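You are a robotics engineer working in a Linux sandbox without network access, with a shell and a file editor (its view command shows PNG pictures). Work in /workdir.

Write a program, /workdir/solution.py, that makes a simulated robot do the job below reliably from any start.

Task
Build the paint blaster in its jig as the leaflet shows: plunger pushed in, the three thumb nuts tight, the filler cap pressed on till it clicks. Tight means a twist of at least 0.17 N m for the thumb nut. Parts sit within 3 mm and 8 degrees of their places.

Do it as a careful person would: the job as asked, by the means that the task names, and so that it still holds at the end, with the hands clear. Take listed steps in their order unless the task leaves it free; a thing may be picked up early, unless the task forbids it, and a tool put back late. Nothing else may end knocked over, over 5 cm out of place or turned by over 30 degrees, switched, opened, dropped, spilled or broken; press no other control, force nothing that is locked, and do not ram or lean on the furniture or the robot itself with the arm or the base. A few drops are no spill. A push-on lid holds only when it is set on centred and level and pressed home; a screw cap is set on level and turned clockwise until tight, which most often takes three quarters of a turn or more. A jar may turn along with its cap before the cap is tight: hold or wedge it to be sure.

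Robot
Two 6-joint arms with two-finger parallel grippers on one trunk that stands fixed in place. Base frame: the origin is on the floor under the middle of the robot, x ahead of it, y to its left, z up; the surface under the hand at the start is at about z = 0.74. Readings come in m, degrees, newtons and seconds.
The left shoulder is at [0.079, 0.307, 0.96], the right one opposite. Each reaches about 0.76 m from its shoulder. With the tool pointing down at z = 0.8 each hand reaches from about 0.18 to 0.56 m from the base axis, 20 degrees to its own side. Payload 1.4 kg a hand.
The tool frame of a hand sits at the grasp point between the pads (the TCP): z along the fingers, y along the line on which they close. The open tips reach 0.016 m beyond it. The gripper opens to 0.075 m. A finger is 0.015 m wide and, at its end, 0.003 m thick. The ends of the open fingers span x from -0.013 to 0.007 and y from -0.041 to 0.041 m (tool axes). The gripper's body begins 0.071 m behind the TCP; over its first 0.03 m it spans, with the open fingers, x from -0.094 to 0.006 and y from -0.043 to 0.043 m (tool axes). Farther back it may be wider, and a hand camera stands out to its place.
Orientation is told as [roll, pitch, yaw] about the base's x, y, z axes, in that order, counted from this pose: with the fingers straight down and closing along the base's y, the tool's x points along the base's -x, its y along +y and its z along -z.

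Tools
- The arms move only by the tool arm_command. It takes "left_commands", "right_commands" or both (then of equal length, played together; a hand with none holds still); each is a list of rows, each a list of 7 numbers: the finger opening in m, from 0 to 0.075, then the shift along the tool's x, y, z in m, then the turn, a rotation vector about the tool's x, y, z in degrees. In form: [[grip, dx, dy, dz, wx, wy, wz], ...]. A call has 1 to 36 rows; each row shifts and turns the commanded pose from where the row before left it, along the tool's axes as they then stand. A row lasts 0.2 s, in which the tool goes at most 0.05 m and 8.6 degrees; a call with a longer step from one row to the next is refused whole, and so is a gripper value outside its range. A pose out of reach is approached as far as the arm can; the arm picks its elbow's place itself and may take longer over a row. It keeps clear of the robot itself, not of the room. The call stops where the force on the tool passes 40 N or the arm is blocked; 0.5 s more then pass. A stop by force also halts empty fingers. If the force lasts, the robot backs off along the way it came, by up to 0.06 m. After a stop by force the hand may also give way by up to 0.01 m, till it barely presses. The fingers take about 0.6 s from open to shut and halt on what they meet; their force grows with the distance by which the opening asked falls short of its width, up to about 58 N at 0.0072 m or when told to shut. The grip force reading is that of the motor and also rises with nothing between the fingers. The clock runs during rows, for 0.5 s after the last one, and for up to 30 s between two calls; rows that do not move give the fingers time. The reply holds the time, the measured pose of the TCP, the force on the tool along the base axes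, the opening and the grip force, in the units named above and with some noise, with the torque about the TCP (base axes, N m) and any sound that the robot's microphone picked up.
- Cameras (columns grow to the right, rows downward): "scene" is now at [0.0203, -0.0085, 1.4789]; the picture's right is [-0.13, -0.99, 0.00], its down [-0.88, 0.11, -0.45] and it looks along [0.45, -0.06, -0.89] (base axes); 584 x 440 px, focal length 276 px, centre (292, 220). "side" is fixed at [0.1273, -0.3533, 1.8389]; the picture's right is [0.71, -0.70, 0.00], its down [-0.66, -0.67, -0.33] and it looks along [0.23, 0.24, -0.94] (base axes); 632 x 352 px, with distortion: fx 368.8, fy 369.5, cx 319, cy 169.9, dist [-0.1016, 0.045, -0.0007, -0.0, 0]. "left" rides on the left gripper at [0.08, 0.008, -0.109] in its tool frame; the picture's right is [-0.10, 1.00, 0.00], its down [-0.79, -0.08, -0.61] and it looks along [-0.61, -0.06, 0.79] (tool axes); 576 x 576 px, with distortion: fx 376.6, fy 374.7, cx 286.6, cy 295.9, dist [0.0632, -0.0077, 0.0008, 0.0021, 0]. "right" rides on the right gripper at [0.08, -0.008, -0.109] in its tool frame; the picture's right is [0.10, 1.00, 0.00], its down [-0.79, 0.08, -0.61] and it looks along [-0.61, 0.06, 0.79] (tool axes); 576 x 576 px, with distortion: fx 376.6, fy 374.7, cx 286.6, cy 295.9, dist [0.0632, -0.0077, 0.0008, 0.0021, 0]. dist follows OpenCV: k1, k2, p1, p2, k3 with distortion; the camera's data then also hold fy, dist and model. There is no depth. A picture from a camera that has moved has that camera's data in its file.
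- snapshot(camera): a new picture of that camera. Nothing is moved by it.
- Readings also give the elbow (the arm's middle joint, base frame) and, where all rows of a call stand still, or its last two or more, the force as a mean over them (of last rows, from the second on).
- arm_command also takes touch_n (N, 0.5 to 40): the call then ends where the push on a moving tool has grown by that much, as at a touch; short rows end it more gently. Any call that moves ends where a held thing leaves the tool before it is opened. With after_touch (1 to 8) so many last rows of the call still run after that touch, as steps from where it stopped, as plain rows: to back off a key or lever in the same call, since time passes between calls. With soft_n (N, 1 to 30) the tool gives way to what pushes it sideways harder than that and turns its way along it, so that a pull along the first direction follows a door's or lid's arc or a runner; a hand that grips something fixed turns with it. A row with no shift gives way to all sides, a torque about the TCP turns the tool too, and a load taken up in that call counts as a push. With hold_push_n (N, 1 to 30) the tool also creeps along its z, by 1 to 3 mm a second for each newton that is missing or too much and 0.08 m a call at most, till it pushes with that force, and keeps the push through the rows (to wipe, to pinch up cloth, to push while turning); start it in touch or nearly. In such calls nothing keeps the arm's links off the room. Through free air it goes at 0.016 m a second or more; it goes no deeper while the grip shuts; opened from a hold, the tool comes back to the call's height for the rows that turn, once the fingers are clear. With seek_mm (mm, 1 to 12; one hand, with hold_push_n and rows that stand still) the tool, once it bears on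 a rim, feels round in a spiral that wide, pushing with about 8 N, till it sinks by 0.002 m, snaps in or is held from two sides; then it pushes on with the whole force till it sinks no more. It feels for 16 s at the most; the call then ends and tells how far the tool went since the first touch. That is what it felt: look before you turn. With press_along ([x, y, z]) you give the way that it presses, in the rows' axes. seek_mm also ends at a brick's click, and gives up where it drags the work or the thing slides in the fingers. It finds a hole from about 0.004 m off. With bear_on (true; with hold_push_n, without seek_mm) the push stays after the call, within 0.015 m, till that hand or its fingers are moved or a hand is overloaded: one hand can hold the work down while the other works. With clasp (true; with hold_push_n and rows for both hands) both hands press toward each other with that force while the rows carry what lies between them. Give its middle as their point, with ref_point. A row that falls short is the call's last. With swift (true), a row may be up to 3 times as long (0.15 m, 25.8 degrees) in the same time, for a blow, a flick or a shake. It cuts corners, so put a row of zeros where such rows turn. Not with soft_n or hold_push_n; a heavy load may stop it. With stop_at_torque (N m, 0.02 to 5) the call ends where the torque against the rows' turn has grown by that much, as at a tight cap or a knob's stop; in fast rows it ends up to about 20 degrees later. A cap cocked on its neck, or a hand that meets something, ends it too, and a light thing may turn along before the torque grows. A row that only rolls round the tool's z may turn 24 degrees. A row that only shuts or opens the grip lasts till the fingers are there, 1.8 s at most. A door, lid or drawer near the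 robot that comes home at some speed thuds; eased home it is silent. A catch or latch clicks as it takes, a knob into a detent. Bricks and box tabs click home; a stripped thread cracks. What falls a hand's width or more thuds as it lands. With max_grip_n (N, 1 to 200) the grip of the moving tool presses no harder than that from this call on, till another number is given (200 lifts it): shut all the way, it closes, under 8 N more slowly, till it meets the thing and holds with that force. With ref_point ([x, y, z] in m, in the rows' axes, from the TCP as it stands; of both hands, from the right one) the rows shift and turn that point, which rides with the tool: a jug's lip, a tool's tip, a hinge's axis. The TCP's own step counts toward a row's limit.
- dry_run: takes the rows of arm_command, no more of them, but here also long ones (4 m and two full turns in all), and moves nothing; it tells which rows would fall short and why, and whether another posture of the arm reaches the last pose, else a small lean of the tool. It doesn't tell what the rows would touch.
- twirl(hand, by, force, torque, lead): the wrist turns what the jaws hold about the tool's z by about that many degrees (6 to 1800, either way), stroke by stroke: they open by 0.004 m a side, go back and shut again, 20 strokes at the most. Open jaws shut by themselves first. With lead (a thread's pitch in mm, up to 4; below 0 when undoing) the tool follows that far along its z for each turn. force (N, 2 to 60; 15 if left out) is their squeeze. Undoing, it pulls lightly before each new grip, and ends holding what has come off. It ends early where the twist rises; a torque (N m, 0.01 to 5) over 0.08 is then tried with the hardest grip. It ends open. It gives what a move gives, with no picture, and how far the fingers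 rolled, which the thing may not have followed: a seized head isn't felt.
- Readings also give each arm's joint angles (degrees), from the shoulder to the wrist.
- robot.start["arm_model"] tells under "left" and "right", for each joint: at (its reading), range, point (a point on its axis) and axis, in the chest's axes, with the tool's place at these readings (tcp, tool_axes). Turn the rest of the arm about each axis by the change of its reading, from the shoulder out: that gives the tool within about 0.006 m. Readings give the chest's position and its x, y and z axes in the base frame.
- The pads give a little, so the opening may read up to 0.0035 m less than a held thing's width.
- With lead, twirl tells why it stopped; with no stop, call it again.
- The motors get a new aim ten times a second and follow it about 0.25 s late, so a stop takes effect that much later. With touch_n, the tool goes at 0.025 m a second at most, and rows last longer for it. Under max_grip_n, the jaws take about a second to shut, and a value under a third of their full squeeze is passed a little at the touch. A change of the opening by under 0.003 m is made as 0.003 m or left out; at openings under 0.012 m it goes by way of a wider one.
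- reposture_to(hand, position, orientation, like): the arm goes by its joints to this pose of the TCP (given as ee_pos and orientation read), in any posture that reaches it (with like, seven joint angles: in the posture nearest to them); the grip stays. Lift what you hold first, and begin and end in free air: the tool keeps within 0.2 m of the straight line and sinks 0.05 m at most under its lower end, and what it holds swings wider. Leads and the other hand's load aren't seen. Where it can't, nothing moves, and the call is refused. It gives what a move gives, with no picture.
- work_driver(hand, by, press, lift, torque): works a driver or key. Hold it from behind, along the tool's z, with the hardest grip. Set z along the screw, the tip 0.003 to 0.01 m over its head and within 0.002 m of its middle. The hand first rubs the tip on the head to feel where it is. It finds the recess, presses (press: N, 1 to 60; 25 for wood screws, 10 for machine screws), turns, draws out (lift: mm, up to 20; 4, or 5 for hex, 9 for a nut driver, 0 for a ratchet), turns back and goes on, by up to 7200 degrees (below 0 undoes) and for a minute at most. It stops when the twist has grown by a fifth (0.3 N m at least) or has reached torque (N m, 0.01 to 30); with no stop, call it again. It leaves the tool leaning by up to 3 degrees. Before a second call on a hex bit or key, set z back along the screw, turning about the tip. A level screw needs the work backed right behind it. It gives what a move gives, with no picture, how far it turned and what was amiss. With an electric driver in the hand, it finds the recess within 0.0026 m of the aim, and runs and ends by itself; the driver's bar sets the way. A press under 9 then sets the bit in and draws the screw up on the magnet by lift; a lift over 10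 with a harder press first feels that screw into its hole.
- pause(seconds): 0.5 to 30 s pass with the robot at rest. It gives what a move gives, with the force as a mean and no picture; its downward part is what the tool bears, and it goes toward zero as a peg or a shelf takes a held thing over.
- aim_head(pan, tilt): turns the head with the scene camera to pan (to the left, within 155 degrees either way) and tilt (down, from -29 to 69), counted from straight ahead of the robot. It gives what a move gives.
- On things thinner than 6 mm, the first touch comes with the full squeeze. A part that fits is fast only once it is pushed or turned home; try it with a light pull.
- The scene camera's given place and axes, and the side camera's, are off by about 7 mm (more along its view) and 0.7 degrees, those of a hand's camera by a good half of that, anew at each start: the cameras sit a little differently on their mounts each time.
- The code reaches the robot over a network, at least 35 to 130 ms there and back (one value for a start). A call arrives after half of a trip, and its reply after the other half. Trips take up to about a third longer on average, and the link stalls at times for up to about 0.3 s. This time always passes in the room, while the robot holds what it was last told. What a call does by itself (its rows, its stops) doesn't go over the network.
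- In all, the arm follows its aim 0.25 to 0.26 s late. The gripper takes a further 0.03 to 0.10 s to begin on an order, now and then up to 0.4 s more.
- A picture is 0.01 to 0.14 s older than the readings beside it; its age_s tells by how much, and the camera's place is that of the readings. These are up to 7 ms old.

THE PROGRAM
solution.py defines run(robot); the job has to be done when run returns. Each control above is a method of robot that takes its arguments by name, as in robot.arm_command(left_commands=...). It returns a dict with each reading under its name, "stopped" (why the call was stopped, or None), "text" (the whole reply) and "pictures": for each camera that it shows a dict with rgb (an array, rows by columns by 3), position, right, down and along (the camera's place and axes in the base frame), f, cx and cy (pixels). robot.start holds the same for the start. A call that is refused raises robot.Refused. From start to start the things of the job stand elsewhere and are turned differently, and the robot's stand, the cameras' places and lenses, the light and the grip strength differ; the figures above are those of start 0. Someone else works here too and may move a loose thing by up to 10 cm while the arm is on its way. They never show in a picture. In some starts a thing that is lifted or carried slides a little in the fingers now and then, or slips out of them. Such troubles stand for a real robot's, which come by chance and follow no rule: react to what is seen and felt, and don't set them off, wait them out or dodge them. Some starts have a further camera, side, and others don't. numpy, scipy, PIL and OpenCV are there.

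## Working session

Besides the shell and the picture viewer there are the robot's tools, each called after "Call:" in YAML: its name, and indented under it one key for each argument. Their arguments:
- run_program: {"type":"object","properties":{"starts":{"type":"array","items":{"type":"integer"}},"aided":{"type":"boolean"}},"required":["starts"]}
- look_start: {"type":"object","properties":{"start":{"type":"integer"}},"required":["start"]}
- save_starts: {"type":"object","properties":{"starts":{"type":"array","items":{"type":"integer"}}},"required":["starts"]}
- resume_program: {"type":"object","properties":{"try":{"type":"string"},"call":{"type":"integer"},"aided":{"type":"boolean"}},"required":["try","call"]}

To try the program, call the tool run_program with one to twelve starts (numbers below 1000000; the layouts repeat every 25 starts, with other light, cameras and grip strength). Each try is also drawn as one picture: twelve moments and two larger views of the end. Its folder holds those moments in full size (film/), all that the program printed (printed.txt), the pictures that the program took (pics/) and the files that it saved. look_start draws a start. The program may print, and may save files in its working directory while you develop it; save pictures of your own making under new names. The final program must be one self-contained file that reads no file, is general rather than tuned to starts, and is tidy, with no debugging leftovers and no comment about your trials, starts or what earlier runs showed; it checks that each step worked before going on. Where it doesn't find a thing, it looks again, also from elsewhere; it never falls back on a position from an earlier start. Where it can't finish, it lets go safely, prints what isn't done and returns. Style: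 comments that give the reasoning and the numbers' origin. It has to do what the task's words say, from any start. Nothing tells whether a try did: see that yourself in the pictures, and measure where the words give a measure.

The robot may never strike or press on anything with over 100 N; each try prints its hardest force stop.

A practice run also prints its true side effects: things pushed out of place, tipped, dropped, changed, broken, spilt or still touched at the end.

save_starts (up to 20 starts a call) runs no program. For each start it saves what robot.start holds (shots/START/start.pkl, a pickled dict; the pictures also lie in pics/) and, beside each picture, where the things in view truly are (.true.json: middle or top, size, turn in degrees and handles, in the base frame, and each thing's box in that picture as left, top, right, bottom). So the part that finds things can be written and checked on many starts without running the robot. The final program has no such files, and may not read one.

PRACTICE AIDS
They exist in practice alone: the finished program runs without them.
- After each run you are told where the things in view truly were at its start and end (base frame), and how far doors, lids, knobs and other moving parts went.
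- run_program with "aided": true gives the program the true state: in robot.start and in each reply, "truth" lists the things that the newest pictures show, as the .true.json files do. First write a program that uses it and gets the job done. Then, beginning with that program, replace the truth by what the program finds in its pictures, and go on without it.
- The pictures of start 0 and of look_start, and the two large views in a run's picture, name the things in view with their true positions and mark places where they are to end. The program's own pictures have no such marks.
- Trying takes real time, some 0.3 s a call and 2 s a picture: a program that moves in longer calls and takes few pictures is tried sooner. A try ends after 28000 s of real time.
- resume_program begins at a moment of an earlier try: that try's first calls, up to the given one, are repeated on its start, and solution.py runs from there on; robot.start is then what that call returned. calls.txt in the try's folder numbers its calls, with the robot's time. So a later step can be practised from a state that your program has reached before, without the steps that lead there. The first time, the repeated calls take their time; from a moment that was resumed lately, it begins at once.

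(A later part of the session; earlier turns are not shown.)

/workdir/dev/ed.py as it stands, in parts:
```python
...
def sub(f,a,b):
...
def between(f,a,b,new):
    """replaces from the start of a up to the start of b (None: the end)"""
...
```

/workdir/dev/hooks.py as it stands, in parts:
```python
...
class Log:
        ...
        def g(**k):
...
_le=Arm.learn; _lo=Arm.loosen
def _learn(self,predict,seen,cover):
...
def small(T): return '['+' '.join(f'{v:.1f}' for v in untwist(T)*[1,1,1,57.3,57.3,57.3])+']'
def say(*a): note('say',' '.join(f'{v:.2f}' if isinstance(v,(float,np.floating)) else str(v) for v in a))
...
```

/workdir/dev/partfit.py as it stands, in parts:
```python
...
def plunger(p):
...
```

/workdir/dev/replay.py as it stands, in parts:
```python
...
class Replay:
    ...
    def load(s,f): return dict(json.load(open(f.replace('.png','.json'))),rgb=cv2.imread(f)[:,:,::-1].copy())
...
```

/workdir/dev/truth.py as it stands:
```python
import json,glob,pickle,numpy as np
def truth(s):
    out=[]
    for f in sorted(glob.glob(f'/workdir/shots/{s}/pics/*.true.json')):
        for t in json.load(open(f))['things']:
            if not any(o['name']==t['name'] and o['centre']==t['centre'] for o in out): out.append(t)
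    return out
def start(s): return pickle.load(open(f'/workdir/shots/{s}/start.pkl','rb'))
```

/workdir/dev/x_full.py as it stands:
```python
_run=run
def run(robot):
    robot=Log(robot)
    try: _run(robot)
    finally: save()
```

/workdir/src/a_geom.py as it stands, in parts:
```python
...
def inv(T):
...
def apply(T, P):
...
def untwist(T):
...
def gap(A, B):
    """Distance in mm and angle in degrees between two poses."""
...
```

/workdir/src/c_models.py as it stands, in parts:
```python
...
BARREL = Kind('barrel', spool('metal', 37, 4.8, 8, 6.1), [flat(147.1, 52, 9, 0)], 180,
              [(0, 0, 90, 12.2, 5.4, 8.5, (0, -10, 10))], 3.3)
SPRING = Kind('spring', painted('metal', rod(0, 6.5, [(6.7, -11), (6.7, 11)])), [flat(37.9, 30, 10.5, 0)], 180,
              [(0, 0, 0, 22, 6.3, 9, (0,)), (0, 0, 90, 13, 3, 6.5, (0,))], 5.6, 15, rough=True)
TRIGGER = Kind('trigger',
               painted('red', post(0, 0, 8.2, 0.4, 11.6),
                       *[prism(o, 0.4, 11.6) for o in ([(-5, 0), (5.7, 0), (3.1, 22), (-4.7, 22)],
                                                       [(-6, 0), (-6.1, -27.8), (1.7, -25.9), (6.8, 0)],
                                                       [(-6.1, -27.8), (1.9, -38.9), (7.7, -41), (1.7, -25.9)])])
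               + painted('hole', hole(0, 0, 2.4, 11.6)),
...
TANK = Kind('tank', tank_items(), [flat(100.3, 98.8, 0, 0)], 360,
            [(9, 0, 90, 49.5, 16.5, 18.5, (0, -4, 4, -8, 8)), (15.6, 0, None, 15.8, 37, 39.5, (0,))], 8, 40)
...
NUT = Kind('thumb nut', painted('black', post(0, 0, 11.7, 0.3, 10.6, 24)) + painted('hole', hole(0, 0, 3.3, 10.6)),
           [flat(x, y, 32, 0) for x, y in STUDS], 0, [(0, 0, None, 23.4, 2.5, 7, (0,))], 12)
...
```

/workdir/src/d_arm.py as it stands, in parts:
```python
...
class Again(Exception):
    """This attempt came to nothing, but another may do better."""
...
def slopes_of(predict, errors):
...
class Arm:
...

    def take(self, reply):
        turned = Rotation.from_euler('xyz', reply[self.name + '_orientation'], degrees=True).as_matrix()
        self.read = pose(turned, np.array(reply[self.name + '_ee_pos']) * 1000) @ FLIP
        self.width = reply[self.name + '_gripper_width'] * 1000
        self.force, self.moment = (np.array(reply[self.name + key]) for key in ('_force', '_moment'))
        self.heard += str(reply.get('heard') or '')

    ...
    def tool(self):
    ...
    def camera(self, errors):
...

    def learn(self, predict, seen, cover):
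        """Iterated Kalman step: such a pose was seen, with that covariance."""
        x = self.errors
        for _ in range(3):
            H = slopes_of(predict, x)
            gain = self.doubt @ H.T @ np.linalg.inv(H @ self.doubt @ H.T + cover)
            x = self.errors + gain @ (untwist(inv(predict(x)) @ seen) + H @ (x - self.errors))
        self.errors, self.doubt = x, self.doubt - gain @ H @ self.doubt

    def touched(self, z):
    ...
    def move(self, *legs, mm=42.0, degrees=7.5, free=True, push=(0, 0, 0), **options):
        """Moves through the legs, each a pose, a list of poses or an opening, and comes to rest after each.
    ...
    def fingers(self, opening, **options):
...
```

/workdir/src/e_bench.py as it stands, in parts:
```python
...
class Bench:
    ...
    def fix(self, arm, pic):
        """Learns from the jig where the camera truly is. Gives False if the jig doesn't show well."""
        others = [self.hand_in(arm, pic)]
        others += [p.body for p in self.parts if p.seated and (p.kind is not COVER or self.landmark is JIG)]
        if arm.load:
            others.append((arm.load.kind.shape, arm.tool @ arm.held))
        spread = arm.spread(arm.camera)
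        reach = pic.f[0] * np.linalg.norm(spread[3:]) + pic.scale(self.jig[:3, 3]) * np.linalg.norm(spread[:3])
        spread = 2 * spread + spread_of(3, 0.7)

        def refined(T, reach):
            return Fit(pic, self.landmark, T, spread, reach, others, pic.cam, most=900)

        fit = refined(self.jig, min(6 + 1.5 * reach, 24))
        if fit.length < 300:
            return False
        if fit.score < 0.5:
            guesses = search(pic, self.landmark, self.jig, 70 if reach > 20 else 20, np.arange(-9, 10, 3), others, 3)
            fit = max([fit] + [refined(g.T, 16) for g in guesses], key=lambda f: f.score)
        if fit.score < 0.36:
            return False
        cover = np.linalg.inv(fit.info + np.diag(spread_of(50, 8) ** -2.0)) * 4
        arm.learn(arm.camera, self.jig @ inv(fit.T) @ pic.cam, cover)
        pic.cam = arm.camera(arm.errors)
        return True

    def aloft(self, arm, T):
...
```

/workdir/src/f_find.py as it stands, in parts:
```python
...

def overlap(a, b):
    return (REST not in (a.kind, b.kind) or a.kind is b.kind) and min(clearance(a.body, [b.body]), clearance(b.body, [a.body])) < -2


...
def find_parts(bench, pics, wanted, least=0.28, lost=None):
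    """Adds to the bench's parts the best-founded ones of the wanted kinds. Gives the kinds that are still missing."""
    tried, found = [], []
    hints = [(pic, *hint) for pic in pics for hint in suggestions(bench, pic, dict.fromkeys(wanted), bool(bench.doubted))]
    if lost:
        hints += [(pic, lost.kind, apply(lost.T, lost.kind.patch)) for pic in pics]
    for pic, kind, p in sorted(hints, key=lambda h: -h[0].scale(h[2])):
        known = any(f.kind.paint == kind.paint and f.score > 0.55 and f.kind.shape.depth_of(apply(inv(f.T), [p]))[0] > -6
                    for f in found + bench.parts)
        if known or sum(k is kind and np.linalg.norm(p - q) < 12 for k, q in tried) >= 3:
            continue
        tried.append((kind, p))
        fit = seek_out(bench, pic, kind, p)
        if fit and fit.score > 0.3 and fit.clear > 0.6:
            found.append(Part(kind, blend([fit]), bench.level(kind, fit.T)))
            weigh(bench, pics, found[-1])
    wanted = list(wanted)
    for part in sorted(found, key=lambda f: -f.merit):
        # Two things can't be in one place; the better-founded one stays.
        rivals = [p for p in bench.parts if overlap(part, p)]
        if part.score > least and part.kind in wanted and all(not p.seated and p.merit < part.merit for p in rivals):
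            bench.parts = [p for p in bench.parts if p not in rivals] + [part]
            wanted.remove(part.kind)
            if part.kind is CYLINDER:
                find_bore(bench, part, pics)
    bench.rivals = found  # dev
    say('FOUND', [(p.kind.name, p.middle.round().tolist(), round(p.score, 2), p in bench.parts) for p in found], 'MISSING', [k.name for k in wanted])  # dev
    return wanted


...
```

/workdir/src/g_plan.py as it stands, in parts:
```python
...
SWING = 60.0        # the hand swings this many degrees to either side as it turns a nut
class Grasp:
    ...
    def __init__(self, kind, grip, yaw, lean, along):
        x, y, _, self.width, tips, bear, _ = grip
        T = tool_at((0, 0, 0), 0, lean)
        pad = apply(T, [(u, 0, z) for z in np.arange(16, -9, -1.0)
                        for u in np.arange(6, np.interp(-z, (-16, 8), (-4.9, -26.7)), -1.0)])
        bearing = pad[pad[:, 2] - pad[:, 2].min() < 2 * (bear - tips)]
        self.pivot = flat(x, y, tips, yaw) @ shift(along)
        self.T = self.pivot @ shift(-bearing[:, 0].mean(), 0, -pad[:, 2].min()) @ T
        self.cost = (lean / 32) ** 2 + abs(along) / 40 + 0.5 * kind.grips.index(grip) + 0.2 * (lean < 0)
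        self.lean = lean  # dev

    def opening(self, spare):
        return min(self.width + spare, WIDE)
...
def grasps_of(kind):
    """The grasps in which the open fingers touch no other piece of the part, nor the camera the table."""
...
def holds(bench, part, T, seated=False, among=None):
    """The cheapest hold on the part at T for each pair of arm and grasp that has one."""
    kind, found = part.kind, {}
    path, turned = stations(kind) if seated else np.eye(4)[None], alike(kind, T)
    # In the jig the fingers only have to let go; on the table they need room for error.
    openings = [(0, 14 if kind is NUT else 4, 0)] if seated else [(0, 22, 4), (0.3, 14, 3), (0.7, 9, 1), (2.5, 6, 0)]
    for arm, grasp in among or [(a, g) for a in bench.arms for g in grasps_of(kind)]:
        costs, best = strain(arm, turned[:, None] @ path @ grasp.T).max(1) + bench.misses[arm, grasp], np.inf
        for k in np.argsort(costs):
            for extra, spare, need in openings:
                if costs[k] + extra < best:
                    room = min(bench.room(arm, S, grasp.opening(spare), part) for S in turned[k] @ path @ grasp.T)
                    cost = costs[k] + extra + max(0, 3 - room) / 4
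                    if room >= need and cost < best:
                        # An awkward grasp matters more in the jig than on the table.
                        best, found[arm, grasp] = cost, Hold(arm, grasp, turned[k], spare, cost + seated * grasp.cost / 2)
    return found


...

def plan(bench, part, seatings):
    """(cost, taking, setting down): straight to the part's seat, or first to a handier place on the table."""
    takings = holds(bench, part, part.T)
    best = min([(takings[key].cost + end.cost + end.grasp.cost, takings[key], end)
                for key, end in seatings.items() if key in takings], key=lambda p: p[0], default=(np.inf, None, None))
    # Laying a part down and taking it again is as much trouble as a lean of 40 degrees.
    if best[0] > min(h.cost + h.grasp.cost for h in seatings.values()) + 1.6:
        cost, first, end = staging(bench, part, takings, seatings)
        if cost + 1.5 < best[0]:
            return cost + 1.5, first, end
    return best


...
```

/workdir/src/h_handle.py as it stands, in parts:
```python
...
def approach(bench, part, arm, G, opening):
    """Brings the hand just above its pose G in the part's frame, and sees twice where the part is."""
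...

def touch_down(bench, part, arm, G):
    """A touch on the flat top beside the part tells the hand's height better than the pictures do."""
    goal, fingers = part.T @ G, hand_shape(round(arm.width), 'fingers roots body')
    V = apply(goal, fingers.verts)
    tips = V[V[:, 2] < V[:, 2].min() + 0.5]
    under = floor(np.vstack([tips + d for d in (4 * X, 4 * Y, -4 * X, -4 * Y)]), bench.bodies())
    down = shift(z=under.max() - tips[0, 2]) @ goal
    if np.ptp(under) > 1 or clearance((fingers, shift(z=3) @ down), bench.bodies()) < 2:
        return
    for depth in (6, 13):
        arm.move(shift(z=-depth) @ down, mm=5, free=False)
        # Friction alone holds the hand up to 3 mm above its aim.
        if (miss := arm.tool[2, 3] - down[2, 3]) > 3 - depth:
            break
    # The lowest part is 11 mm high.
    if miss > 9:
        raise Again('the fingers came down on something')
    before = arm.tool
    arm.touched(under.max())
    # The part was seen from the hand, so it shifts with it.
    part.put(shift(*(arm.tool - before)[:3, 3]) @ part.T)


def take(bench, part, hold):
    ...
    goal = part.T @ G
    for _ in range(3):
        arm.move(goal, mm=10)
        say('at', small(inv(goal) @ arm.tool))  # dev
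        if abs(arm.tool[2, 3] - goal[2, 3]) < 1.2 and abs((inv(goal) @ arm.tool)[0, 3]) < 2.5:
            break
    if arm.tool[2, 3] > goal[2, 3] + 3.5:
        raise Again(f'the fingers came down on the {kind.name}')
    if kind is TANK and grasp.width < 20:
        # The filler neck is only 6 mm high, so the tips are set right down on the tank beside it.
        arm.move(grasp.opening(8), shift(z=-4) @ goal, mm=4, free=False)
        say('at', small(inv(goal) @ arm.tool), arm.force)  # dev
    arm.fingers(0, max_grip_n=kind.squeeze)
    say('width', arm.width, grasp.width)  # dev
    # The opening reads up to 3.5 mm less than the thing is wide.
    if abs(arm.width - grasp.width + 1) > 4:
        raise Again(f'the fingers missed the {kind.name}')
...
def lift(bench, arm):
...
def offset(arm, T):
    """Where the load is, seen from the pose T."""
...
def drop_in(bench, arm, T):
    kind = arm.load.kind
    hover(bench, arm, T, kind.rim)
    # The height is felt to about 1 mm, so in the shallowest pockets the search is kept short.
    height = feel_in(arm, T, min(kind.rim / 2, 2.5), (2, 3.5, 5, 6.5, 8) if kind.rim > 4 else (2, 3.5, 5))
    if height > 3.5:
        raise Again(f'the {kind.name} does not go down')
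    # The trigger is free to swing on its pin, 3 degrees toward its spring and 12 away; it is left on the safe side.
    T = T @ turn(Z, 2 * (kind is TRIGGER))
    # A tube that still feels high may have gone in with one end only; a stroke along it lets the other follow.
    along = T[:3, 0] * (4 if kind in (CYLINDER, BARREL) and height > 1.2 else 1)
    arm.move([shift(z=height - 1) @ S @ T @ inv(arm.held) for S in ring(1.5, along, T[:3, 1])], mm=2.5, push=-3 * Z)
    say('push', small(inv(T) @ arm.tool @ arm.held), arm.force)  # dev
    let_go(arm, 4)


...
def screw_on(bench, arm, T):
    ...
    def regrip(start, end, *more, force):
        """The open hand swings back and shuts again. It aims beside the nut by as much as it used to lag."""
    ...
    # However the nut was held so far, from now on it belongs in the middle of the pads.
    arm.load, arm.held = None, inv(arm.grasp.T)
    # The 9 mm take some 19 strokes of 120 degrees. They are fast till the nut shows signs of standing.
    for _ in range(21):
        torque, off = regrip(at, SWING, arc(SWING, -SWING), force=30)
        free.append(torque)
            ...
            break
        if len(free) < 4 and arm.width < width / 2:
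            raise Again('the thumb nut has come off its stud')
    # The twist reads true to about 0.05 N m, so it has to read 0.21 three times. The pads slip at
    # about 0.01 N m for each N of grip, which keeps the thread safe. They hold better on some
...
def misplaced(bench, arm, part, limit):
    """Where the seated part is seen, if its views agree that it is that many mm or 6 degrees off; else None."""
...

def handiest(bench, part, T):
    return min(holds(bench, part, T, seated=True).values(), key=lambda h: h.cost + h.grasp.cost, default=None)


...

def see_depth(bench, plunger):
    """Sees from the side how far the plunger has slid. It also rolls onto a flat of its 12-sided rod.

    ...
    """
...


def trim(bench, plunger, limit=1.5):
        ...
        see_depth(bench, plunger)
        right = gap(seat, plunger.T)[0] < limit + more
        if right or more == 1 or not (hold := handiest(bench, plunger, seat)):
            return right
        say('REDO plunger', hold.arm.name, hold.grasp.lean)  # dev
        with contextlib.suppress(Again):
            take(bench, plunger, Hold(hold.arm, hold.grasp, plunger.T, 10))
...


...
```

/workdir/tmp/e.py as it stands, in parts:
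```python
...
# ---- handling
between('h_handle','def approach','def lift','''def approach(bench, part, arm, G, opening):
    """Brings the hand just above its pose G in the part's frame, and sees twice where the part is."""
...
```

```bash
cd /workdir/dev; cp -r ../src ../bak/src_c13a; cat t5.py | head -60; cat gate.py | head -60; cat ed.py
```

```text
from t4 import *
from truth import *
OFF={VALVE:(-2.4,0),TRIGGER:(-1,9.5),TANK:(0,5.2),COVER:(-103.5,5)}
def true_bench(s):
    r=type('R',(),{})(); r.start=start(s); b=Bench(r); t=truth(s); S=[x for x in t if 'shell' in x['name']][0]['centre']
    b.jig=flat(S[0]*1000,S[1]*1000,748,-90)@shift(-103.5,5,0); b.leaflet=LEAFLET,b.jig@flat(105,260,-8,90)
    for x in t:
        if 'leaflet' in x['name']: b.leaflet=LEAFLET,flat(x['centre'][0]*1000,x['centre'][1]*1000,740,x['yaw']+90)@shift(-77)
        k=NAMES.get(x['name'])
        if k:
            T=flat(x['centre'][0]*1000,x['centre'][1]*1000,740,x['yaw'])@shift(*OFF.get(k,(0,0)))
            if k is PLUNGER: T=T@shift(z=x['centre'][2]*1000-740)@turn(Y,-4.5)@shift(z=-11)
            if k is REST: T=T@turn(Z,180)
            b.parts.append(Part(k,T,None if k is PLUNGER else 745 if k is SPRING and x['centre'][2]>.749 else 740))
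    if s==8: b.parts.append(Part(REST,flat(680,280,740,56)))
    return b
def shuffle(b,seed):
    rng=np.random.default_rng(seed)
    for p in b.parts:
        if p.kind is REST or p.T[2,3]>741: continue
        for _ in range(20):
            T=shift(*p.middle+np.r_[rng.uniform(-15,15,2),0])@turn(Z,rng.uniform(0,360))@shift(*-p.middle)@p.T
            if b.space(p,T)>=18: p.T=T; break
if __name__=='__main__':
  for s in eval(sys.argv[1]):
    b=true_bench(s%25); out=[]; t0=time.time()
    if s>=25: shuffle(b,s)
    for i,k in enumerate(ORDER):
        seat=b.jig@k.seats[ORDER[:i].count(k)]
        ps=[p for p in b.parts if p.kind is k and not p.seated]
        if not ps: p=Part(k,seat); b.parts.append(p); p.seated=True; continue
        o=k.name.split()[-1][:3]+':'; p=ps[0]
        try:
            seatings=holds(b,p,seat,True)
            if not seatings: raise Failed('noseat')
            for _ in range(6):
                (c,h,e),p=min([(plan(b,q,seatings),q) for q in ps],key=lambda v:v[0][0])
                if h is None:
                    said.clear(); a,T,op,path=plan_nudge(b,p); p.T=path[-1]@p.T
                    o+=f"{'P' if op else 'H'}{said[0][2]}{said[0][3]:.0f}>".replace(' ',''); continue
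                direct=e in seatings.values(); c=h.cost+e.cost
                o+=f"{h.arm.name[0].upper()}{h.grasp.lean}"+(f"({c:.1f})" if c>1.3 else '')+('' if direct else '>')
                p.T=e.T
                if direct: break
            else: o+='LOOP'
        except Failed as e: o+='FAIL '+str(e)[:6]
        p.T=seat; p.seated=True; out.append(o)
    print(s,round(time.time()-t0),' '.join(o for o in out if len(sys.argv)<3 or any(w in o for w in ('P','H','FAIL','LOOP'))),flush=True)
from refind import *
R=[]
for run in sorted(glob.glob('/workdir/runs/02[6-9]*')):
    run=run.split('/')[-1]
    try: L=pickle.load(open(f'/workdir/runs/{run}/log.pkl','rb'))
    except Exception: continue
    doubt={}; n=collections.Counter(); fit=None
    r=type('R',(),{})(); arms={}
    for l in L:
        if l[2]=='fit' and l[4]=='jig': fit=l
        if l[2] in('learn','loosen'):
            a=arms.get(l[3])
            if a is None:
                a=arms[l[3]]=Arm.__new__(Arm); a.errors,a.doubt=np.zeros(21),np.diag(ERROR_SPREAD**2)
            if l[2]=='loosen': a.loosen(l[4]); continue
            _,_,_,name,what,a.read,a.errors,pred,seen,cover,a.width,a.told_seat,a.foot=l
            if what=='<lambda>':
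                tips = np.array([(x, y * a.width, 16) for x in (-11, 7) for y in (-0.5, 0.5)]); tip = shift(*tips[apply(a.tool, tips)[:, 2].argmin()])
                p=lambda e: shift(*(a.placed(a.read, e) @ tip)[:3, 3])
            else: p=getattr(a,what)
            H=slopes_of(p,a.errors); S=H@a.doubt@H.T+cover; y=untwist(inv(pred)@seen); g=a.doubt@H.T@np.linalg.inv(S); a.doubt=a.doubt-g@H@a.doubt
            if what=='camera':
                n[name]+=1; R.append((run[-3:],l[1],n[name],fit[8],fit[9],fit[10],np.sqrt(y@np.linalg.solve(S,y)),np.linalg.norm((H@g@y)[:3])))
pickle.dump(R,open('/workdir/tmp/gate.pkl','wb'))
def _p(f): return '/workdir/'+(f if '/' in f else 'src/'+f)+('' if f.endswith('.py') else '.py')
def sub(f,a,b):
    f=_p(f); s=open(f).read()
    if s.count(a)!=1: print('FAILED',f,s.count(a),repr(a[:70])); return
    open(f,'w').write(s.replace(a,b))
def between(f,a,b,new):
    """replaces from the start of a up to the start of b (None: the end)"""
    f=_p(f); s=open(f).read()
    if s.count(a)!=1 or (b and b not in s[s.index(a)+1:]): print('FAILED',f,s.count(a),repr(a[:70])); open('/workdir/tmp/failed.txt','a').write(new); return
    i=s.index(a); j=len(s) if b is None else s.index(b,i+1)
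    open(f,'w').write(s[:i]+new+s[j:])
```

```bash
cd /workdir; cat src/a_geom.py | head -60; cat dev/hooks.py; ls runs | tail -30
```

```text
import collections
import contextlib
import functools
import itertools

import cv2
import numpy as np
from scipy.spatial.transform import Rotation

# ---------------------------------------------------------------------------------------------
# Geometry. All lengths are in mm and all poses are 4 x 4 matrices; only Arm talks in metres.
# ---------------------------------------------------------------------------------------------
X, Y, Z = np.eye(3)


def unit(v):
    v = np.asarray(v, float)
    return v / np.maximum(np.linalg.norm(v, axis=-1, keepdims=True), 1e-12)


def rot(v):
    """Rotation matrix of a rotation vector in radians."""
    return cv2.Rodrigues(np.array(v, float))[0]


def rotvec(R):
    return Rotation.from_matrix(R[:3, :3]).as_rotvec()


def pose(R=None, p=(0, 0, 0)):
    T = np.eye(4)
    T[:3, 3] = p
    if R is not None:
        T[:3, :3] = R
    return T


def shift(x=0.0, y=0.0, z=0.0):
    return pose(None, (x, y, z))


def turn(axis, degrees):
    return pose(rot(unit(axis) * np.radians(degrees)))


def flat(x, y, z, yaw):
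    return shift(x, y, z) @ turn(Z, yaw)


def inv(T):
    return pose(T[:3, :3].T, -T[:3, :3].T @ T[:3, 3])


def apply(T, P):
    return np.asarray(P, float) @ T[:3, :3].T + T[:3, 3]


def twist(v):
    """The pose of a small motion: a shift in mm, then a rotation vector in radians."""
    return pose(rot(v[3:]), v[:3])
# dev only: logging
import pickle as _pk, time as _tm, base64 as _b64, traceback as _tb
LOG=[]; CUR={'n':0,'t0':_tm.process_time()}
class Log:
    def __init__(s,robot): s.r=robot; s.start=robot.start; s.Refused=robot.Refused; note('start',{a:b for a,b in s.start.items() if a!='pictures'})
    def __getattr__(s,n):
        f=getattr(s.r,n)
        def g(**k):
            CUR['n']+=1
            r=f(**k)
            for p in (r.get('pictures') or {}).values(): p['call']=CUR['n']
            LOG.append(('call',CUR['n'],n,k,{a:b for a,b in r.items() if a!='pictures'}))
            if r.get('truth'): CUR['truth']=r['truth']
            return r
        return g
_pi=Picture.__init__
def _pinit(self,data): _pi(self,data); self.call=data.get('call',0)
Picture.__init__=_pinit
SHAPES={id(k.shape):k.name for k in ORDER+[REST]}; SHAPES[id(KNOB)]='plunger'; SHAPES[id(JIG)]=SHAPES[id(SHUT)]='jig'
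_fi=Fit.__init__
def _finit(self,pic,shape,T,*a,**k):
    _fi(self,pic,shape,T,*a,**k)
    if id(shape) in SHAPES and k.get('most')!=250: note('fit',pic.call,SHAPES[id(shape)],pic.cam,T,self.T,self.score,self.clear,self.length)
Fit.__init__=_finit
_le=Arm.learn; _lo=Arm.loosen
def _learn(self,predict,seen,cover):
    note('learn',self.name,predict.__name__,self.read,self.errors.copy(),predict(self.errors),seen,cover,self.width,self.told_seat,self.foot); _le(self,predict,seen,cover)
def _loosen(self,share): note('loosen',self.name,share,self.read); _lo(self,share)
Arm.learn=_learn; Arm.loosen=_loosen
def note(*a): LOG.append(('note',CUR['n'])+a)
def small(T): return '['+' '.join(f'{v:.1f}' for v in untwist(T)*[1,1,1,57.3,57.3,57.3])+']'
def say(*a): note('say',' '.join(f'{v:.2f}' if isinstance(v,(float,np.floating)) else str(v) for v in a))
def save(): _pk.dump(LOG,open('log.pkl','wb')); print('calls',CUR['n'],'cpu',round(_tm.process_time()-CUR['t0']),'MB',__import__('resource').getrusage(0).ru_maxrss//1024)
KINDS={k.name:k for k in ORDER+[REST]}
def keep_state(b,tag):
    note('state',tag,dict(jig=b.jig,leaf=b.leaflet[1],parts=[(p.kind.name,p.T,p.score,p.seated) for p in b.parts],
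        arms=[{k:(b.parts.index(v) if isinstance(v,Part) else v) for k,v in vars(a).items() if k not in('robot','grasp')} for a in b.arms]))
def restore(robot,s):
    b=Bench.__new__(Bench); b.robot=robot; b.jig=s['jig']; b.leaflet=LEAFLET,s['leaf']; b.misses=collections.Counter(); b.doubted=[]; b.parts=[]; b.arms=[]
    for n,T,sc,se in s['parts']: p=Part(KINDS[n],T,sc); p.seated=se; b.parts.append(p)
    for d in s['arms']:
        a=Arm.__new__(Arm); a.heard=''; a.grasp=None; vars(a).update(d); a.robot=robot; b.arms.append(a)
        if a.load is not None: a.load=b.parts[a.load]
    return b
TRUE={'pump cylinder':CYLINDER,'blaster plunger':PLUNGER,'valve block':VALVE,'blaster barrel':BARREL,'nozzle':NOZZLE,'blaster trigger':TRIGGER,'trigger spring':SPRING,'air chamber':CHAMBER,'blaster tank':TANK,'blaster cover':COVER,'filler cap':CAP,'thumb nut':NUT,'plunger rest':REST}
OFF={VALVE:(-2.4,0),TRIGGER:(-1,9.5),TANK:(0,5.2),COVER:(-103.5,5)}
def parts_from_truth(b,t):
    S=[x for x in t if 'shell' in x['name']][0]['centre']
    M=b.jig@inv(flat(S[0]*1000,S[1]*1000,748,-90)@shift(-103.5,5,0))
    for x in t:
        k=TRUE.get(x['name'])
        if k:
            T=M@flat(x['centre'][0]*1000,x['centre'][1]*1000,740,x['yaw'])@shift(*OFF.get(k,(0,0)))
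            if k is PLUNGER: T=T@shift(z=x['centre'][2]*1000-740)@turn(Y,-4.5)@shift(z=-11)
            b.parts.append(Part(k,T))
STATE=None
np.set_printoptions(precision=2,suppress=True,linewidth=170)
026_start110
026_start111
026_start115
026_start116
026_start117
027_start118
027_start119
027_start120
027_start121
027_start122
027_start123
027_start129
027_start136
028_start130
028_start131
028_start132
028_start133
028_start134
028_start135
028_start137
028_start138
028_start144
029_start139
029_start140
029_start141
029_start142
029_start143
029_start160
029_start163
029_start169
```

```bash
cd /workdir/dev; ./R <<'E'
import pickle, numpy as np
R=pickle.load(open('/workdir/tmp/gate.pkl','rb'))
A=np.array([r[2:] for r in R],float)
print(A.shape)
for lo,hi in ((300,400),(400,600),(600,1000),(1000,2000),(2000,1e9)):
    m=(A[:,3]>=lo)&(A[:,3]<hi)
    print(lo,hi,m.sum(),np.percentile(A[m,4],[50,90,99,100]).round(1),(A[m,4]>A[m,3]/80).sum())
for r in R:
    if r[6]>r[5]/80: print(r[:3],np.round(r[3:],2))
E
./R <<'E'
from ed import *
sub('d_arm','''    def learn(self, predict, seen, cover):
        """Iterated Kalman step: such a pose was seen, with that covariance."""
        x = self.errors
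        for _ in range(3):
            H = slopes_of(predict, x)
            gain = self.doubt @ H.T @ np.linalg.inv(H @ self.doubt @ H.T + cover)
            x = self.errors + gain @ (untwist(inv(predict(x)) @ seen) + H @ (x - self.errors))
        self.errors, self.doubt = x, self.doubt - gain @ H @ self.doubt
''','''    def learn(self, predict, seen, cover, limit=np.inf):
        """Iterated Kalman step: such a pose was seen, with that covariance.

        Gives False, and learns nothing, if it is over `limit` standard deviations from what was expected.
        """
        x = self.errors
        for _ in range(3):
            H = slopes_of(predict, x)
            weight = np.linalg.inv(H @ self.doubt @ H.T + cover)
            news = untwist(inv(predict(x)) @ seen) + H @ (x - self.errors)
            x = self.errors + self.doubt @ H.T @ weight @ news
        if news @ weight @ news > limit ** 2:
            return False
        self.errors, self.doubt = x, self.doubt - self.doubt @ H.T @ weight @ H @ self.doubt
        return True
''')
sub('e_bench','''        arm.learn(arm.camera, self.jig @ inv(fit.T) @ pic.cam, cover)
        pic.cam = arm.camera(arm.errors)
        return True
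''','''        # A short piece of outline may fit in the wrong place, so it is believed only if it brings little news.
        fixed = arm.learn(arm.camera, self.jig @ inv(fit.T) @ pic.cam, cover, fit.length / 80)
        pic.cam = arm.camera(arm.errors)
        return fixed
''')
sub('dev/hooks','''def _learn(self,predict,seen,cover):''','''def _learn(self,predict,seen,cover,limit=np.inf):''')
sub('dev/hooks','''self.told_seat,self.foot); _le(self,predict,seen,cover)''','''self.told_seat,self.foot); ok=_le(self,predict,seen,cover,limit)
    if not ok: say('GATE',self.name,limit)
    return ok''')
E
```

```text
(3282, 6)
300 400 231 [ 2.   3.7  9.4 10.7] 15
400 600 386 [ 1.9  3.6  9.6 11.1] 6
600 1000 650 [ 2.1  4.   6.4 47.8] 3
1000 2000 1977 [ 2.1  4.3  7.2 46.5] 8
2000 1000000000.0 34 [ 2.8  8.2 16.8 17. ] 0
('110', 19, 6) [8.6000e-01 4.0000e-02 3.3392e+02 4.2800e+00 3.2600e+00]
('110', 428, 31) [1.80e-01 9.00e-02 1.68e+02 2.87e+00 8.50e-01]
('110', 430, 32) [2.60e-01 9.00e-02 1.59e+02 2.14e+00 1.00e+00]
('115', 19, 6) [8.5000e-01 5.0000e-02 3.3593e+02 5.0500e+00 2.3900e+00]
('116', 431, 56) [4.3000e-01 8.0000e-02 4.9209e+02 9.8300e+00 6.0100e+00]
('116', 433, 57) [5.1000e-01 5.0000e-02 3.4295e+02 4.5600e+00 2.3700e+00]
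('117', 352, 28) [6.800e-01 6.000e-02 3.562e+02 4.790e+00 1.790e+00]
('121', 214, 33) [4.4000e-01 2.9000e-01 3.0199e+02 5.3300e+00 1.0100e+00]
('122', 598, 60) [6.5000e-01 1.0000e-01 3.1428e+02 4.5100e+00 1.9900e+00]
('134', 291, 41) [3.50e-01 3.00e-02 9.61e+01 2.69e+00 2.03e+00]
('142', 421, 31) [6.40e-01 1.00e-02 3.30e+02 4.24e+00 7.20e+00]
('143', 624, 86) [2.20000e-01 5.90000e-01 1.44661e+03 4.34600e+01 2.29400e+01]
('143', 667, 78) [3.70000e-01 6.00000e-01 1.55828e+03 3.47800e+01 2.67400e+01]
('143', 696, 87) [4.3000e-01 2.2000e-01 4.2399e+02 9.5900e+00 3.4800e+00]
('143', 740, 89) [4.2000e-01 2.5000e-01 5.6834e+02 1.1150e+01 7.6500e+00]
('143', 752, 90) [2.70000e-01 7.10000e-01 1.43147e+03 3.72900e+01 5.74000e+00]
('143', 754, 91) [3.60000e-01 5.90000e-01 1.37921e+03 4.46400e+01 1.37800e+01]
('143', 758, 92) [1.500e-01 5.000e-01 1.122e+03 4.652e+01 1.611e+01]
('143', 788, 93) [3.4000e-01 4.4000e-01 9.0985e+02 1.9340e+01 9.4500e+00]
('143', 796, 94) [4.1000e-01 2.4000e-01 4.8072e+02 9.7500e+00 4.1700e+00]
('143', 798, 95) [3.80000e-01 6.70000e-01 1.17698e+03 3.98900e+01 1.11900e+01]
('143', 802, 96) [3.100e-01 4.500e-01 9.540e+02 4.777e+01 2.378e+01]
('143', 812, 98) [2.20000e-01 5.10000e-01 1.19655e+03 4.63000e+01 1.65000e+01]
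('143', 821, 81) [1.60000e-01 6.00000e-01 1.36747e+03 3.39100e+01 2.59500e+01]
('143', 850, 99) [4.700e-01 2.500e-01 4.821e+02 9.770e+00 3.390e+00]
('143', 884, 100) [4.3000e-01 5.0000e-02 4.4624e+02 7.7300e+00 2.4300e+00]
('143', 894, 101) [3.8000e-01 3.0000e-01 6.3128e+02 9.7200e+00 6.3700e+00]
('160', 571, 36) [3.700e-01 5.000e-02 3.321e+02 5.560e+00 3.540e+00]
('163', 375, 36) [5.3000e-01 1.0000e-01 3.7837e+02 1.0710e+01 1.1160e+01]
('163', 388, 38) [5.6000e-01 1.2000e-01 3.7834e+02 1.0350e+01 1.0300e+01]
('163', 401, 40) [6.0000e-01 1.1000e-01 3.6789e+02 7.8400e+00 7.8300e+00]
('163', 414, 42) [5.6000e-01 1.2000e-01 3.8048e+02 1.0020e+01 1.0860e+01]
('163', 431, 44) [5.9000e-01 1.1000e-01 3.7209e+02 6.4200e+00 6.5300e+00]
('169', 209, 27) [6.100e-01 1.300e-01 3.108e+02 4.820e+00 1.830e+00]
('169', 616, 72) [6.9000e-01 1.3000e-01 3.5537e+02 4.9300e+00 1.6000e+00]
```

```bash
cd /workdir/dev; ./R <<'E'
from ed import *
# 1 + 7
sub('h_handle','''    if height > 3.5:
        raise Again(f'the {kind.name} does not go down')
''','''    # The trigger's pin is so long that the trigger is on it well before that; beside a pocket, a part sinks too.
    if height > (5 if kind is TRIGGER else 3.5) or np.linalg.norm(offset(arm, T)[:2]) > 8:
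        raise Again(f'the {kind.name} does not go down in its place')
''')
# 2
sub('g_plan','''        self.lean = lean  # dev
''','')
sub('g_plan','''        x, y, _, self.width, tips, bear, _ = grip
''','''        self.lean = lean
        x, y, _, self.width, tips, bear, _ = grip
''')
sub('g_plan','''    for arm, grasp in among or [(a, g) for a in bench.arms for g in grasps_of(kind)]:
        costs, best''','''    # Leaning backward, the pads hold a nut by their very edge and slip off as it is turned.
    grasps = [g for g in grasps_of(kind) if g.lean >= 0 or not (seated and kind is NUT)]
    for arm, grasp in among or itertools.product(bench.arms, grasps):
        costs, best''')
between('h_handle','''        if len(free) < 4 and arm.width < width / 2:''','''    # The twist reads true''','''        if arm.width < width / 2:
            regrip(-SWING, -SWING, force=30)
            if arm.width < width / 2:
                raise Again('the thumb nut has come off its stud')
''')
# 3
sub('g_plan','''def plan(bench, part, seatings):
    """(cost, taking, setting down): straight to the part's seat, or first to a handier place on the table."""
    takings = holds(bench, part, part.T)
    best = min([(takings[key].cost + end.cost + end.grasp.cost, takings[key], end)
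                for key, end in seatings.items() if key in takings], key=lambda p: p[0], default=(np.inf, None, None))
''','''def straight(takings, seatings):
    """The cheapest way to the seat in one grasp: (cost, taking, seating)."""
    return min([(takings[key].cost + end.cost + end.grasp.cost, takings[key], end)
                for key, end in seatings.items() if key in takings], key=lambda p: p[0], default=(np.inf, None, None))


def plan(bench, part, seatings):
    """(cost, taking, setting down): straight to the part's seat, or first to a handier place on the table."""
    takings = holds(bench, part, part.T)
    best = straight(takings, seatings)
''')
between('h_handle','def handiest(','def see_depth(','''def retaking(bench, part, seen, seat):
    """The holds with which a part in the jig is taken where it was seen and brought to its seat, or two None."""
    seatings = holds(bench, part, seat, seated=True)
    return straight(holds(bench, part, seen, among=list(seatings)), seatings)[1:]


def set_right(bench, arm, part):
    """Takes a seated part again and sets it in anew, twice at the most, while it is seen out of place."""
    # The spring's outline is vague by 3 mm.
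    T, limit = part.T, 4.5 if part.kind is SPRING else 2.6
    for more in (0, 0.4, 1.2):
        if (seen := misplaced(bench, arm, part, limit + more)) is None:
            return True
        first, end = retaking(bench, part, seen, T)
        if more > 1 or not first:
            return False
        say('REDO', part.kind.name, first.arm.name, first.grasp.lean, first.grasp.width, first.spare)  # dev
        arm, part.T = first.arm, seen
        take(bench, part, first)
        lift(bench, arm)
        drop_in(bench, arm, end.T)
        part.T, part.seated = T, True


''')
sub('h_handle','''        right = gap(seat, plunger.T)[0] < limit + more
        if right or more == 1 or not (hold := handiest(bench, plunger, seat)):
            return right
        say('REDO plunger', hold.arm.name, hold.grasp.lean)  # dev
''','''        if gap(seat, plunger.T)[0] < limit + more:
            return True
        hold = min(holds(bench, plunger, seat, seated=True).values(), key=lambda h: h.cost + h.grasp.cost, default=None)
        if more == 1 or not hold:
            return False
        say('REDO plunger', hold.arm.name, hold.grasp.lean)  # dev
''')
# 4
between('h_handle','def take(','    if kind is TANK and grasp.width','''def come_down(bench, part, arm, G):
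    """Lowers the hand to its pose G in the part's frame, and gives that pose in the world."""
    touch_down(bench, part, arm, G)
    goal = part.T @ G
    for _ in range(3):
        arm.move(goal, mm=10)
        say('at', small(inv(goal) @ arm.tool))  # dev
        if abs(arm.tool[2, 3] - goal[2, 3]) < 1.2 and abs((inv(goal) @ arm.tool)[0, 3]) < 2.5:
            break
    if arm.tool[2, 3] > goal[2, 3] + 3.5:
        raise Again(f'the fingers came down on the {part.kind.name}')
    return goal


def take(bench, part, hold):
    """Grips the part. Its pose in the tool frame is kept as arm.held."""
    arm, grasp, kind = hold.arm, hold.grasp, part.kind
    G = inv(part.T) @ hold.T @ grasp.T
    approach(bench, part, arm, G, grasp.opening(hold.spare))
    bench.misses[arm, grasp] += 1
    goal = come_down(bench, part, arm, G)
''')
sub('h_handle','''    touch_down(bench, part, arm, G)
    T = part.T @ G
    arm.move(T, mm=8, free=False)
    if opening:
        arm.fingers(0, max_grip_n=20)
''','''    T = come_down(bench, part, arm, G)
    if opening:
        arm.fingers(0, max_grip_n=20)
        if arm.width < 3:
            raise Again(f'the fingers missed the {part.kind.name}')
''')
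# 5
sub('f_find','''        if fit and fit.score > 0.3 and fit.clear > 0.6:
''','''        if fit and fit.score > 0.3 and fit.clear > 0.6 and not at_leaflet(bench, apply(fit.T, kind.shape.middle)):
''')
sub('f_find','''def overlap(a, b):''','''def at_leaflet(bench, p):
    """Whether p is within 18 mm of the leaflet's foot, where its edge and its print pass for parts."""
    return (np.abs(apply(inv(bench.leaflet[1]), p)[:2]) < (18, 210)).all()


def overlap(a, b):''')
sub('f_find','''        if part.score > least and part.kind in wanted and all(not p.seated and p.merit < part.merit for p in rivals):
''','''        # The barrel's outline is the plainest, and many an edge fits half of it.
        sure = part.score > least + 0.1 * (part.kind is BARREL)
        if sure and part.kind in wanted and all(not p.seated and p.merit < part.merit for p in rivals):
''')
E
grep -n "handiest" ../src/*.py; python build.py x_full.py; time python t5.py "range(25)" 2>&1 | cut -c1-220
```

```text
../src/g_plan.py:151:    """About how many degrees the joints have to spare in the handiest grasp; steep ones count most."""
0 12 cha:R28 blo:R10 cyl:R20>R0 plu:L28>R10 noz:R0 bar:R0 spr:R41(1.6) tri:R41>R0 tan:L10>R20 cov:L28 nut:L20 nut:R0 nut:R0 cap:R20
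1 10 cha:R0 blo:R10 cyl:R0(1.4) plu:L10>R28 noz:R-24>R0 bar:R0 spr:L10 tri:R28(3.2)>R0 tan:L10>R20 cov:L0>L20 nut:R10 nut:R0 nut:R0 cap:R0
2 8 cha:R20 blo:R28 cyl:R46(1.4)>R10 plu:L-24>R41 noz:R10 bar:R20 spr:L20 tri:R20 tan:L28>L41 cov:L0>L35 nut:L28 nut:R10 nut:L0 cap:R28
3 9 cha:L35 blo:R28>L20 cyl:R41(1.6) plu:H(210,60,0)30>P(330,30,50)64>L46>R20 noz:L28 bar:R0>L20 spr:L10 tri:R20>L0 tan:L46(2.0) cov:L10 nut:L10 nut:L28 nut:L20 cap:L28
4 10 cha:R20 blo:R0>R20 cyl:P(0,0,-50)49>R35(1.4) plu:L0>R20 noz:R35>R10 bar:R10 spr:L35>L10 tri:R46>R20 tan:L28 cov:L10 nut:R0>L10 nut:R10 nut:R20 cap:R28
5 16 cha:R10 blo:R10 cyl:P(120,30,0)9>R0 plu:L35 noz:R-24>R0 bar:R0 spr:L20(1.4) tri:R-24>R10 tan:L20 cov:L0 nut:L35 nut:R0 nut:R20 cap:R20
6 10 cha:R35 blo:R20 cyl:R0 plu:L28>R0 noz:R0 bar:R0 spr:L35>L10 tri:R10 tan:L41 cov:L20(1.5) nut:L10 nut:R0 nut:R10 cap:R20
Traceback (most recent call last):
  File "/workdir/dev/t5.py", line 39, in <module>
    said.clear(); a,T,op,path=plan_nudge(b,p); p.T=path[-1]@p.T
                              ~~~~~~~~~~^^^^^
  File "/workdir/src/g_plan.py", line 227, in plan_nudge
    raise Again(f'the {part.kind.name} is out of reach')
lib.Again: the plunger is out of reach
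real	1m35.596s
user	1m40.134s
sys	0m0.406s
```

```bash
cd /workdir/dev; sed -i "s/except Failed as e/except (Failed,Again) as e/" t5.py; (python t5.py "range(7,16)" > ../tmp/t5a.txt 2>&1 &) ; python t5.py "range(16,25)" 2>&1 | cut -c1-220; sleep 15; cat ../tmp/t5a.txt | cut -c1-220; ls ../runs | grep -E "start(7|32|57|107|132)$"
```

```text
16 8 cha:R20 blo:R46>R20 cyl:R10 plu:L35>R0 noz:R41>R10 bar:R46(1.8) spr:L20 tri:R20 tan:L46(1.3) cov:L28 nut:L28 nut:R10 nut:R20 cap:R28
17 10 cha:R28 blo:L0 cyl:R20 plu:L35 noz:R0>R10 bar:R41(1.5) spr:L10 tri:L35>L0 tan:L35(1.5) cov:L0 nut:L0 nut:R10 nut:R20>L0 cap:R35
18 9 cha:R20 blo:R20 cyl:R10>R10 plu:L46>R10 noz:R10 bar:R35 spr:L41(1.6) tri:R20 tan:H(270,30,0)12>H(270,60,0)10>R46(1.4) cov:L28(2.0) nut:L28 nut:R10 nut:R20 cap:R28
19 11 cha:L28 blo:L28 cyl:R41>L20 plu:P(210,100,25)53>L35 noz:R20 bar:R0>L0 spr:L10 tri:L0 tan:L20 cov:L0 nut:L0 nut:R20 nut:R0>L0 cap:L20
20 15 cha:R35 blo:R0>L20 cyl:P(90,30,50)47>L28 plu:P(180,100,0)44>L28>R10 noz:R0>L20 bar:R0>L0 spr:L10 tri:R35>L0 tan:L20 cov:L0 nut:R0>L0 nut:R20 nut:R0>L0 cap:L28
21 12 cha:L0 blo:R28 cyl:R20>R10 plu:L10>R10 noz:R-12>R10 bar:R20 spr:L28>L10 tri:R41>L0 tan:L35(1.6) cov:L0 nut:L0 nut:R10 nut:R35>L0 cap:R35
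22 11 cha:R41>L0 blo:R0>L10 cyl:H(180,100,0)51>R35(1.5) plu:L46>R20 noz:P(120,30,-25)26>P(90,100,0)1>L35(1.3) bar:R10>L20 spr:L10 tri:L0>L0 tan:L41>L28 cov:L0 nut:L20 nut:L28 nut:R0>L0 cap:R0>L28
23 11 cha:R20 blo:R28>R10 cyl:R28 plu:P(150,60,0)45>L0>R20 noz:R10>R0 bar:R0 spr:L10 tri:R10 tan:H(180,100,0)41>L35 cov:L0>L20 nut:L10 nut:R0 nut:R10 cap:R28
24 10 cha:R10 blo:R10 cyl:R0>R0 plu:L46>R0 noz:R0 bar:R0 spr:L28 tri:L10 tan:R41>R20 cov:L0>L20 nut:L10 nut:R0 nut:R10 cap:R20
7 33 cha:R28 blo:R46>R10 cyl:R0>R0 plu:FAIL the pl noz:R0>R0 bar:R0 spr:L10 tri:R0(1.5) tan:L-12>R20 cov:L0>L20 nut:R0>L10 nut:R0 nut:R28 cap:R20
8 11 cha:R28 blo:R20 cyl:P(180,100,50)89>R28>R0 plu:L10>R20 noz:R0 bar:R10 spr:L46>L10 tri:R20 tan:L28>L28 cov:L10 nut:L10 nut:R10 nut:R20 cap:R28
9 15 cha:R0 blo:R10 cyl:R28>R0 plu:P(180,100,25)23>L0>R20 noz:R0>R0 bar:R0 spr:L10 tri:R-24>R0 tan:L35 cov:L20 nut:R10 nut:R0 nut:R0 cap:R-24
10 26 cha:R28 blo:R20 cyl:R0>R0 plu:L35>R10 noz:R-12>R0 bar:R0>L0 spr:L10 tri:R0>L0 tan:L10 cov:L0 nut:L28 nut:R0 nut:L-24>L0 cap:R28
11 9 cha:R20 blo:R20 cyl:R-24>R0 plu:L41>R10 noz:R10 bar:P(150,100,0)62>R10 spr:L28(1.5) tri:R20 tan:L41 cov:L10 nut:L20 nut:R10 nut:R20 cap:R28
12 11 cha:R10>L20 blo:R0>L20 cyl:R35(1.6) plu:P(240,60,50)79>L35>R20 noz:R0>L28 bar:R0>L20 spr:P(180,60,-50)8>L28 tri:L41(1.4)>L0 tan:L28 cov:L10 nut:L28 nut:L35 nut:R0>L0 cap:H(240,100,0)44>R46(1.5)
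025_start107
028_start132
```

```bash
cd /workdir/dev; W=200 ./P 028_start132 0 2000 "PLAN|nudge|AGAIN" | head -30; cat ../runs/028_start132/printed.txt | tail -5; ./R <<'E'
from t5 import *
for s in (7,32,57,82):
    try: t=truth(s)
    except Exception as e: print(s,'none'); continue
    print(s,[(x['name'],np.round(x['centre'],3).tolist(),x['yaw']) for x in t if any(w in x['name'] for w in ('plunger','leaflet'))])
E
ls ../shots | tr '\n' ' '
```

```text
40 PLAN air chamber right 20 22 True
61 PLAN valve block right 46 30 False
78 PLAN valve block right 10 30 True
98 PLAN pump cylinder right 0 24.40 True
118 nudge plunger (210, 100, 0) 41.02 0.00
130 nudge plunger (210, 100, 0) 29.54 36.00
144 PLAN plunger left 46 22 False
160 PLAN plunger right 10 22 True
190 PLAN nozzle right 0 45 False
205 PLAN nozzle right 0 45 True
225 PLAN barrel right 0 12.20 True
254 PLAN spring left 10 22 True
274 PLAN trigger right 0 64 True
309 PLAN tank left -12 15.80 False
324 PLAN tank right 20 15.80 True
355 PLAN cover left 0 15 False
371 PLAN cover left 20 15 True
400 PLAN thumb nut right 35 23.40 True
451 PLAN thumb nut right 0 23.40 True
500 PLAN thumb nut right 10 23.40 True
553 PLAN filler cap right 20 23 True
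The blaster is built.
calls 582 cpu 109 MB 231
7 [('blaster plunger', [0.737, 0.169, 0.749], 164.0)]
32 []
57 []
82 []
0 1 10 11 12 13 14 15 16 17 18 19 2 20 21 22 23 24 25 26 27 28 29 3 4 5 6 7 8 9 
```

```bash
cd /workdir/dev; python build.py x_full.py; python -c "import ast;ast.parse(open('/workdir/solution.py').read())"; python -m pyflakes ../solution.py 2>/dev/null | head; cp -r ../src ../bak/src_c13b
```

```text
(no output)
```

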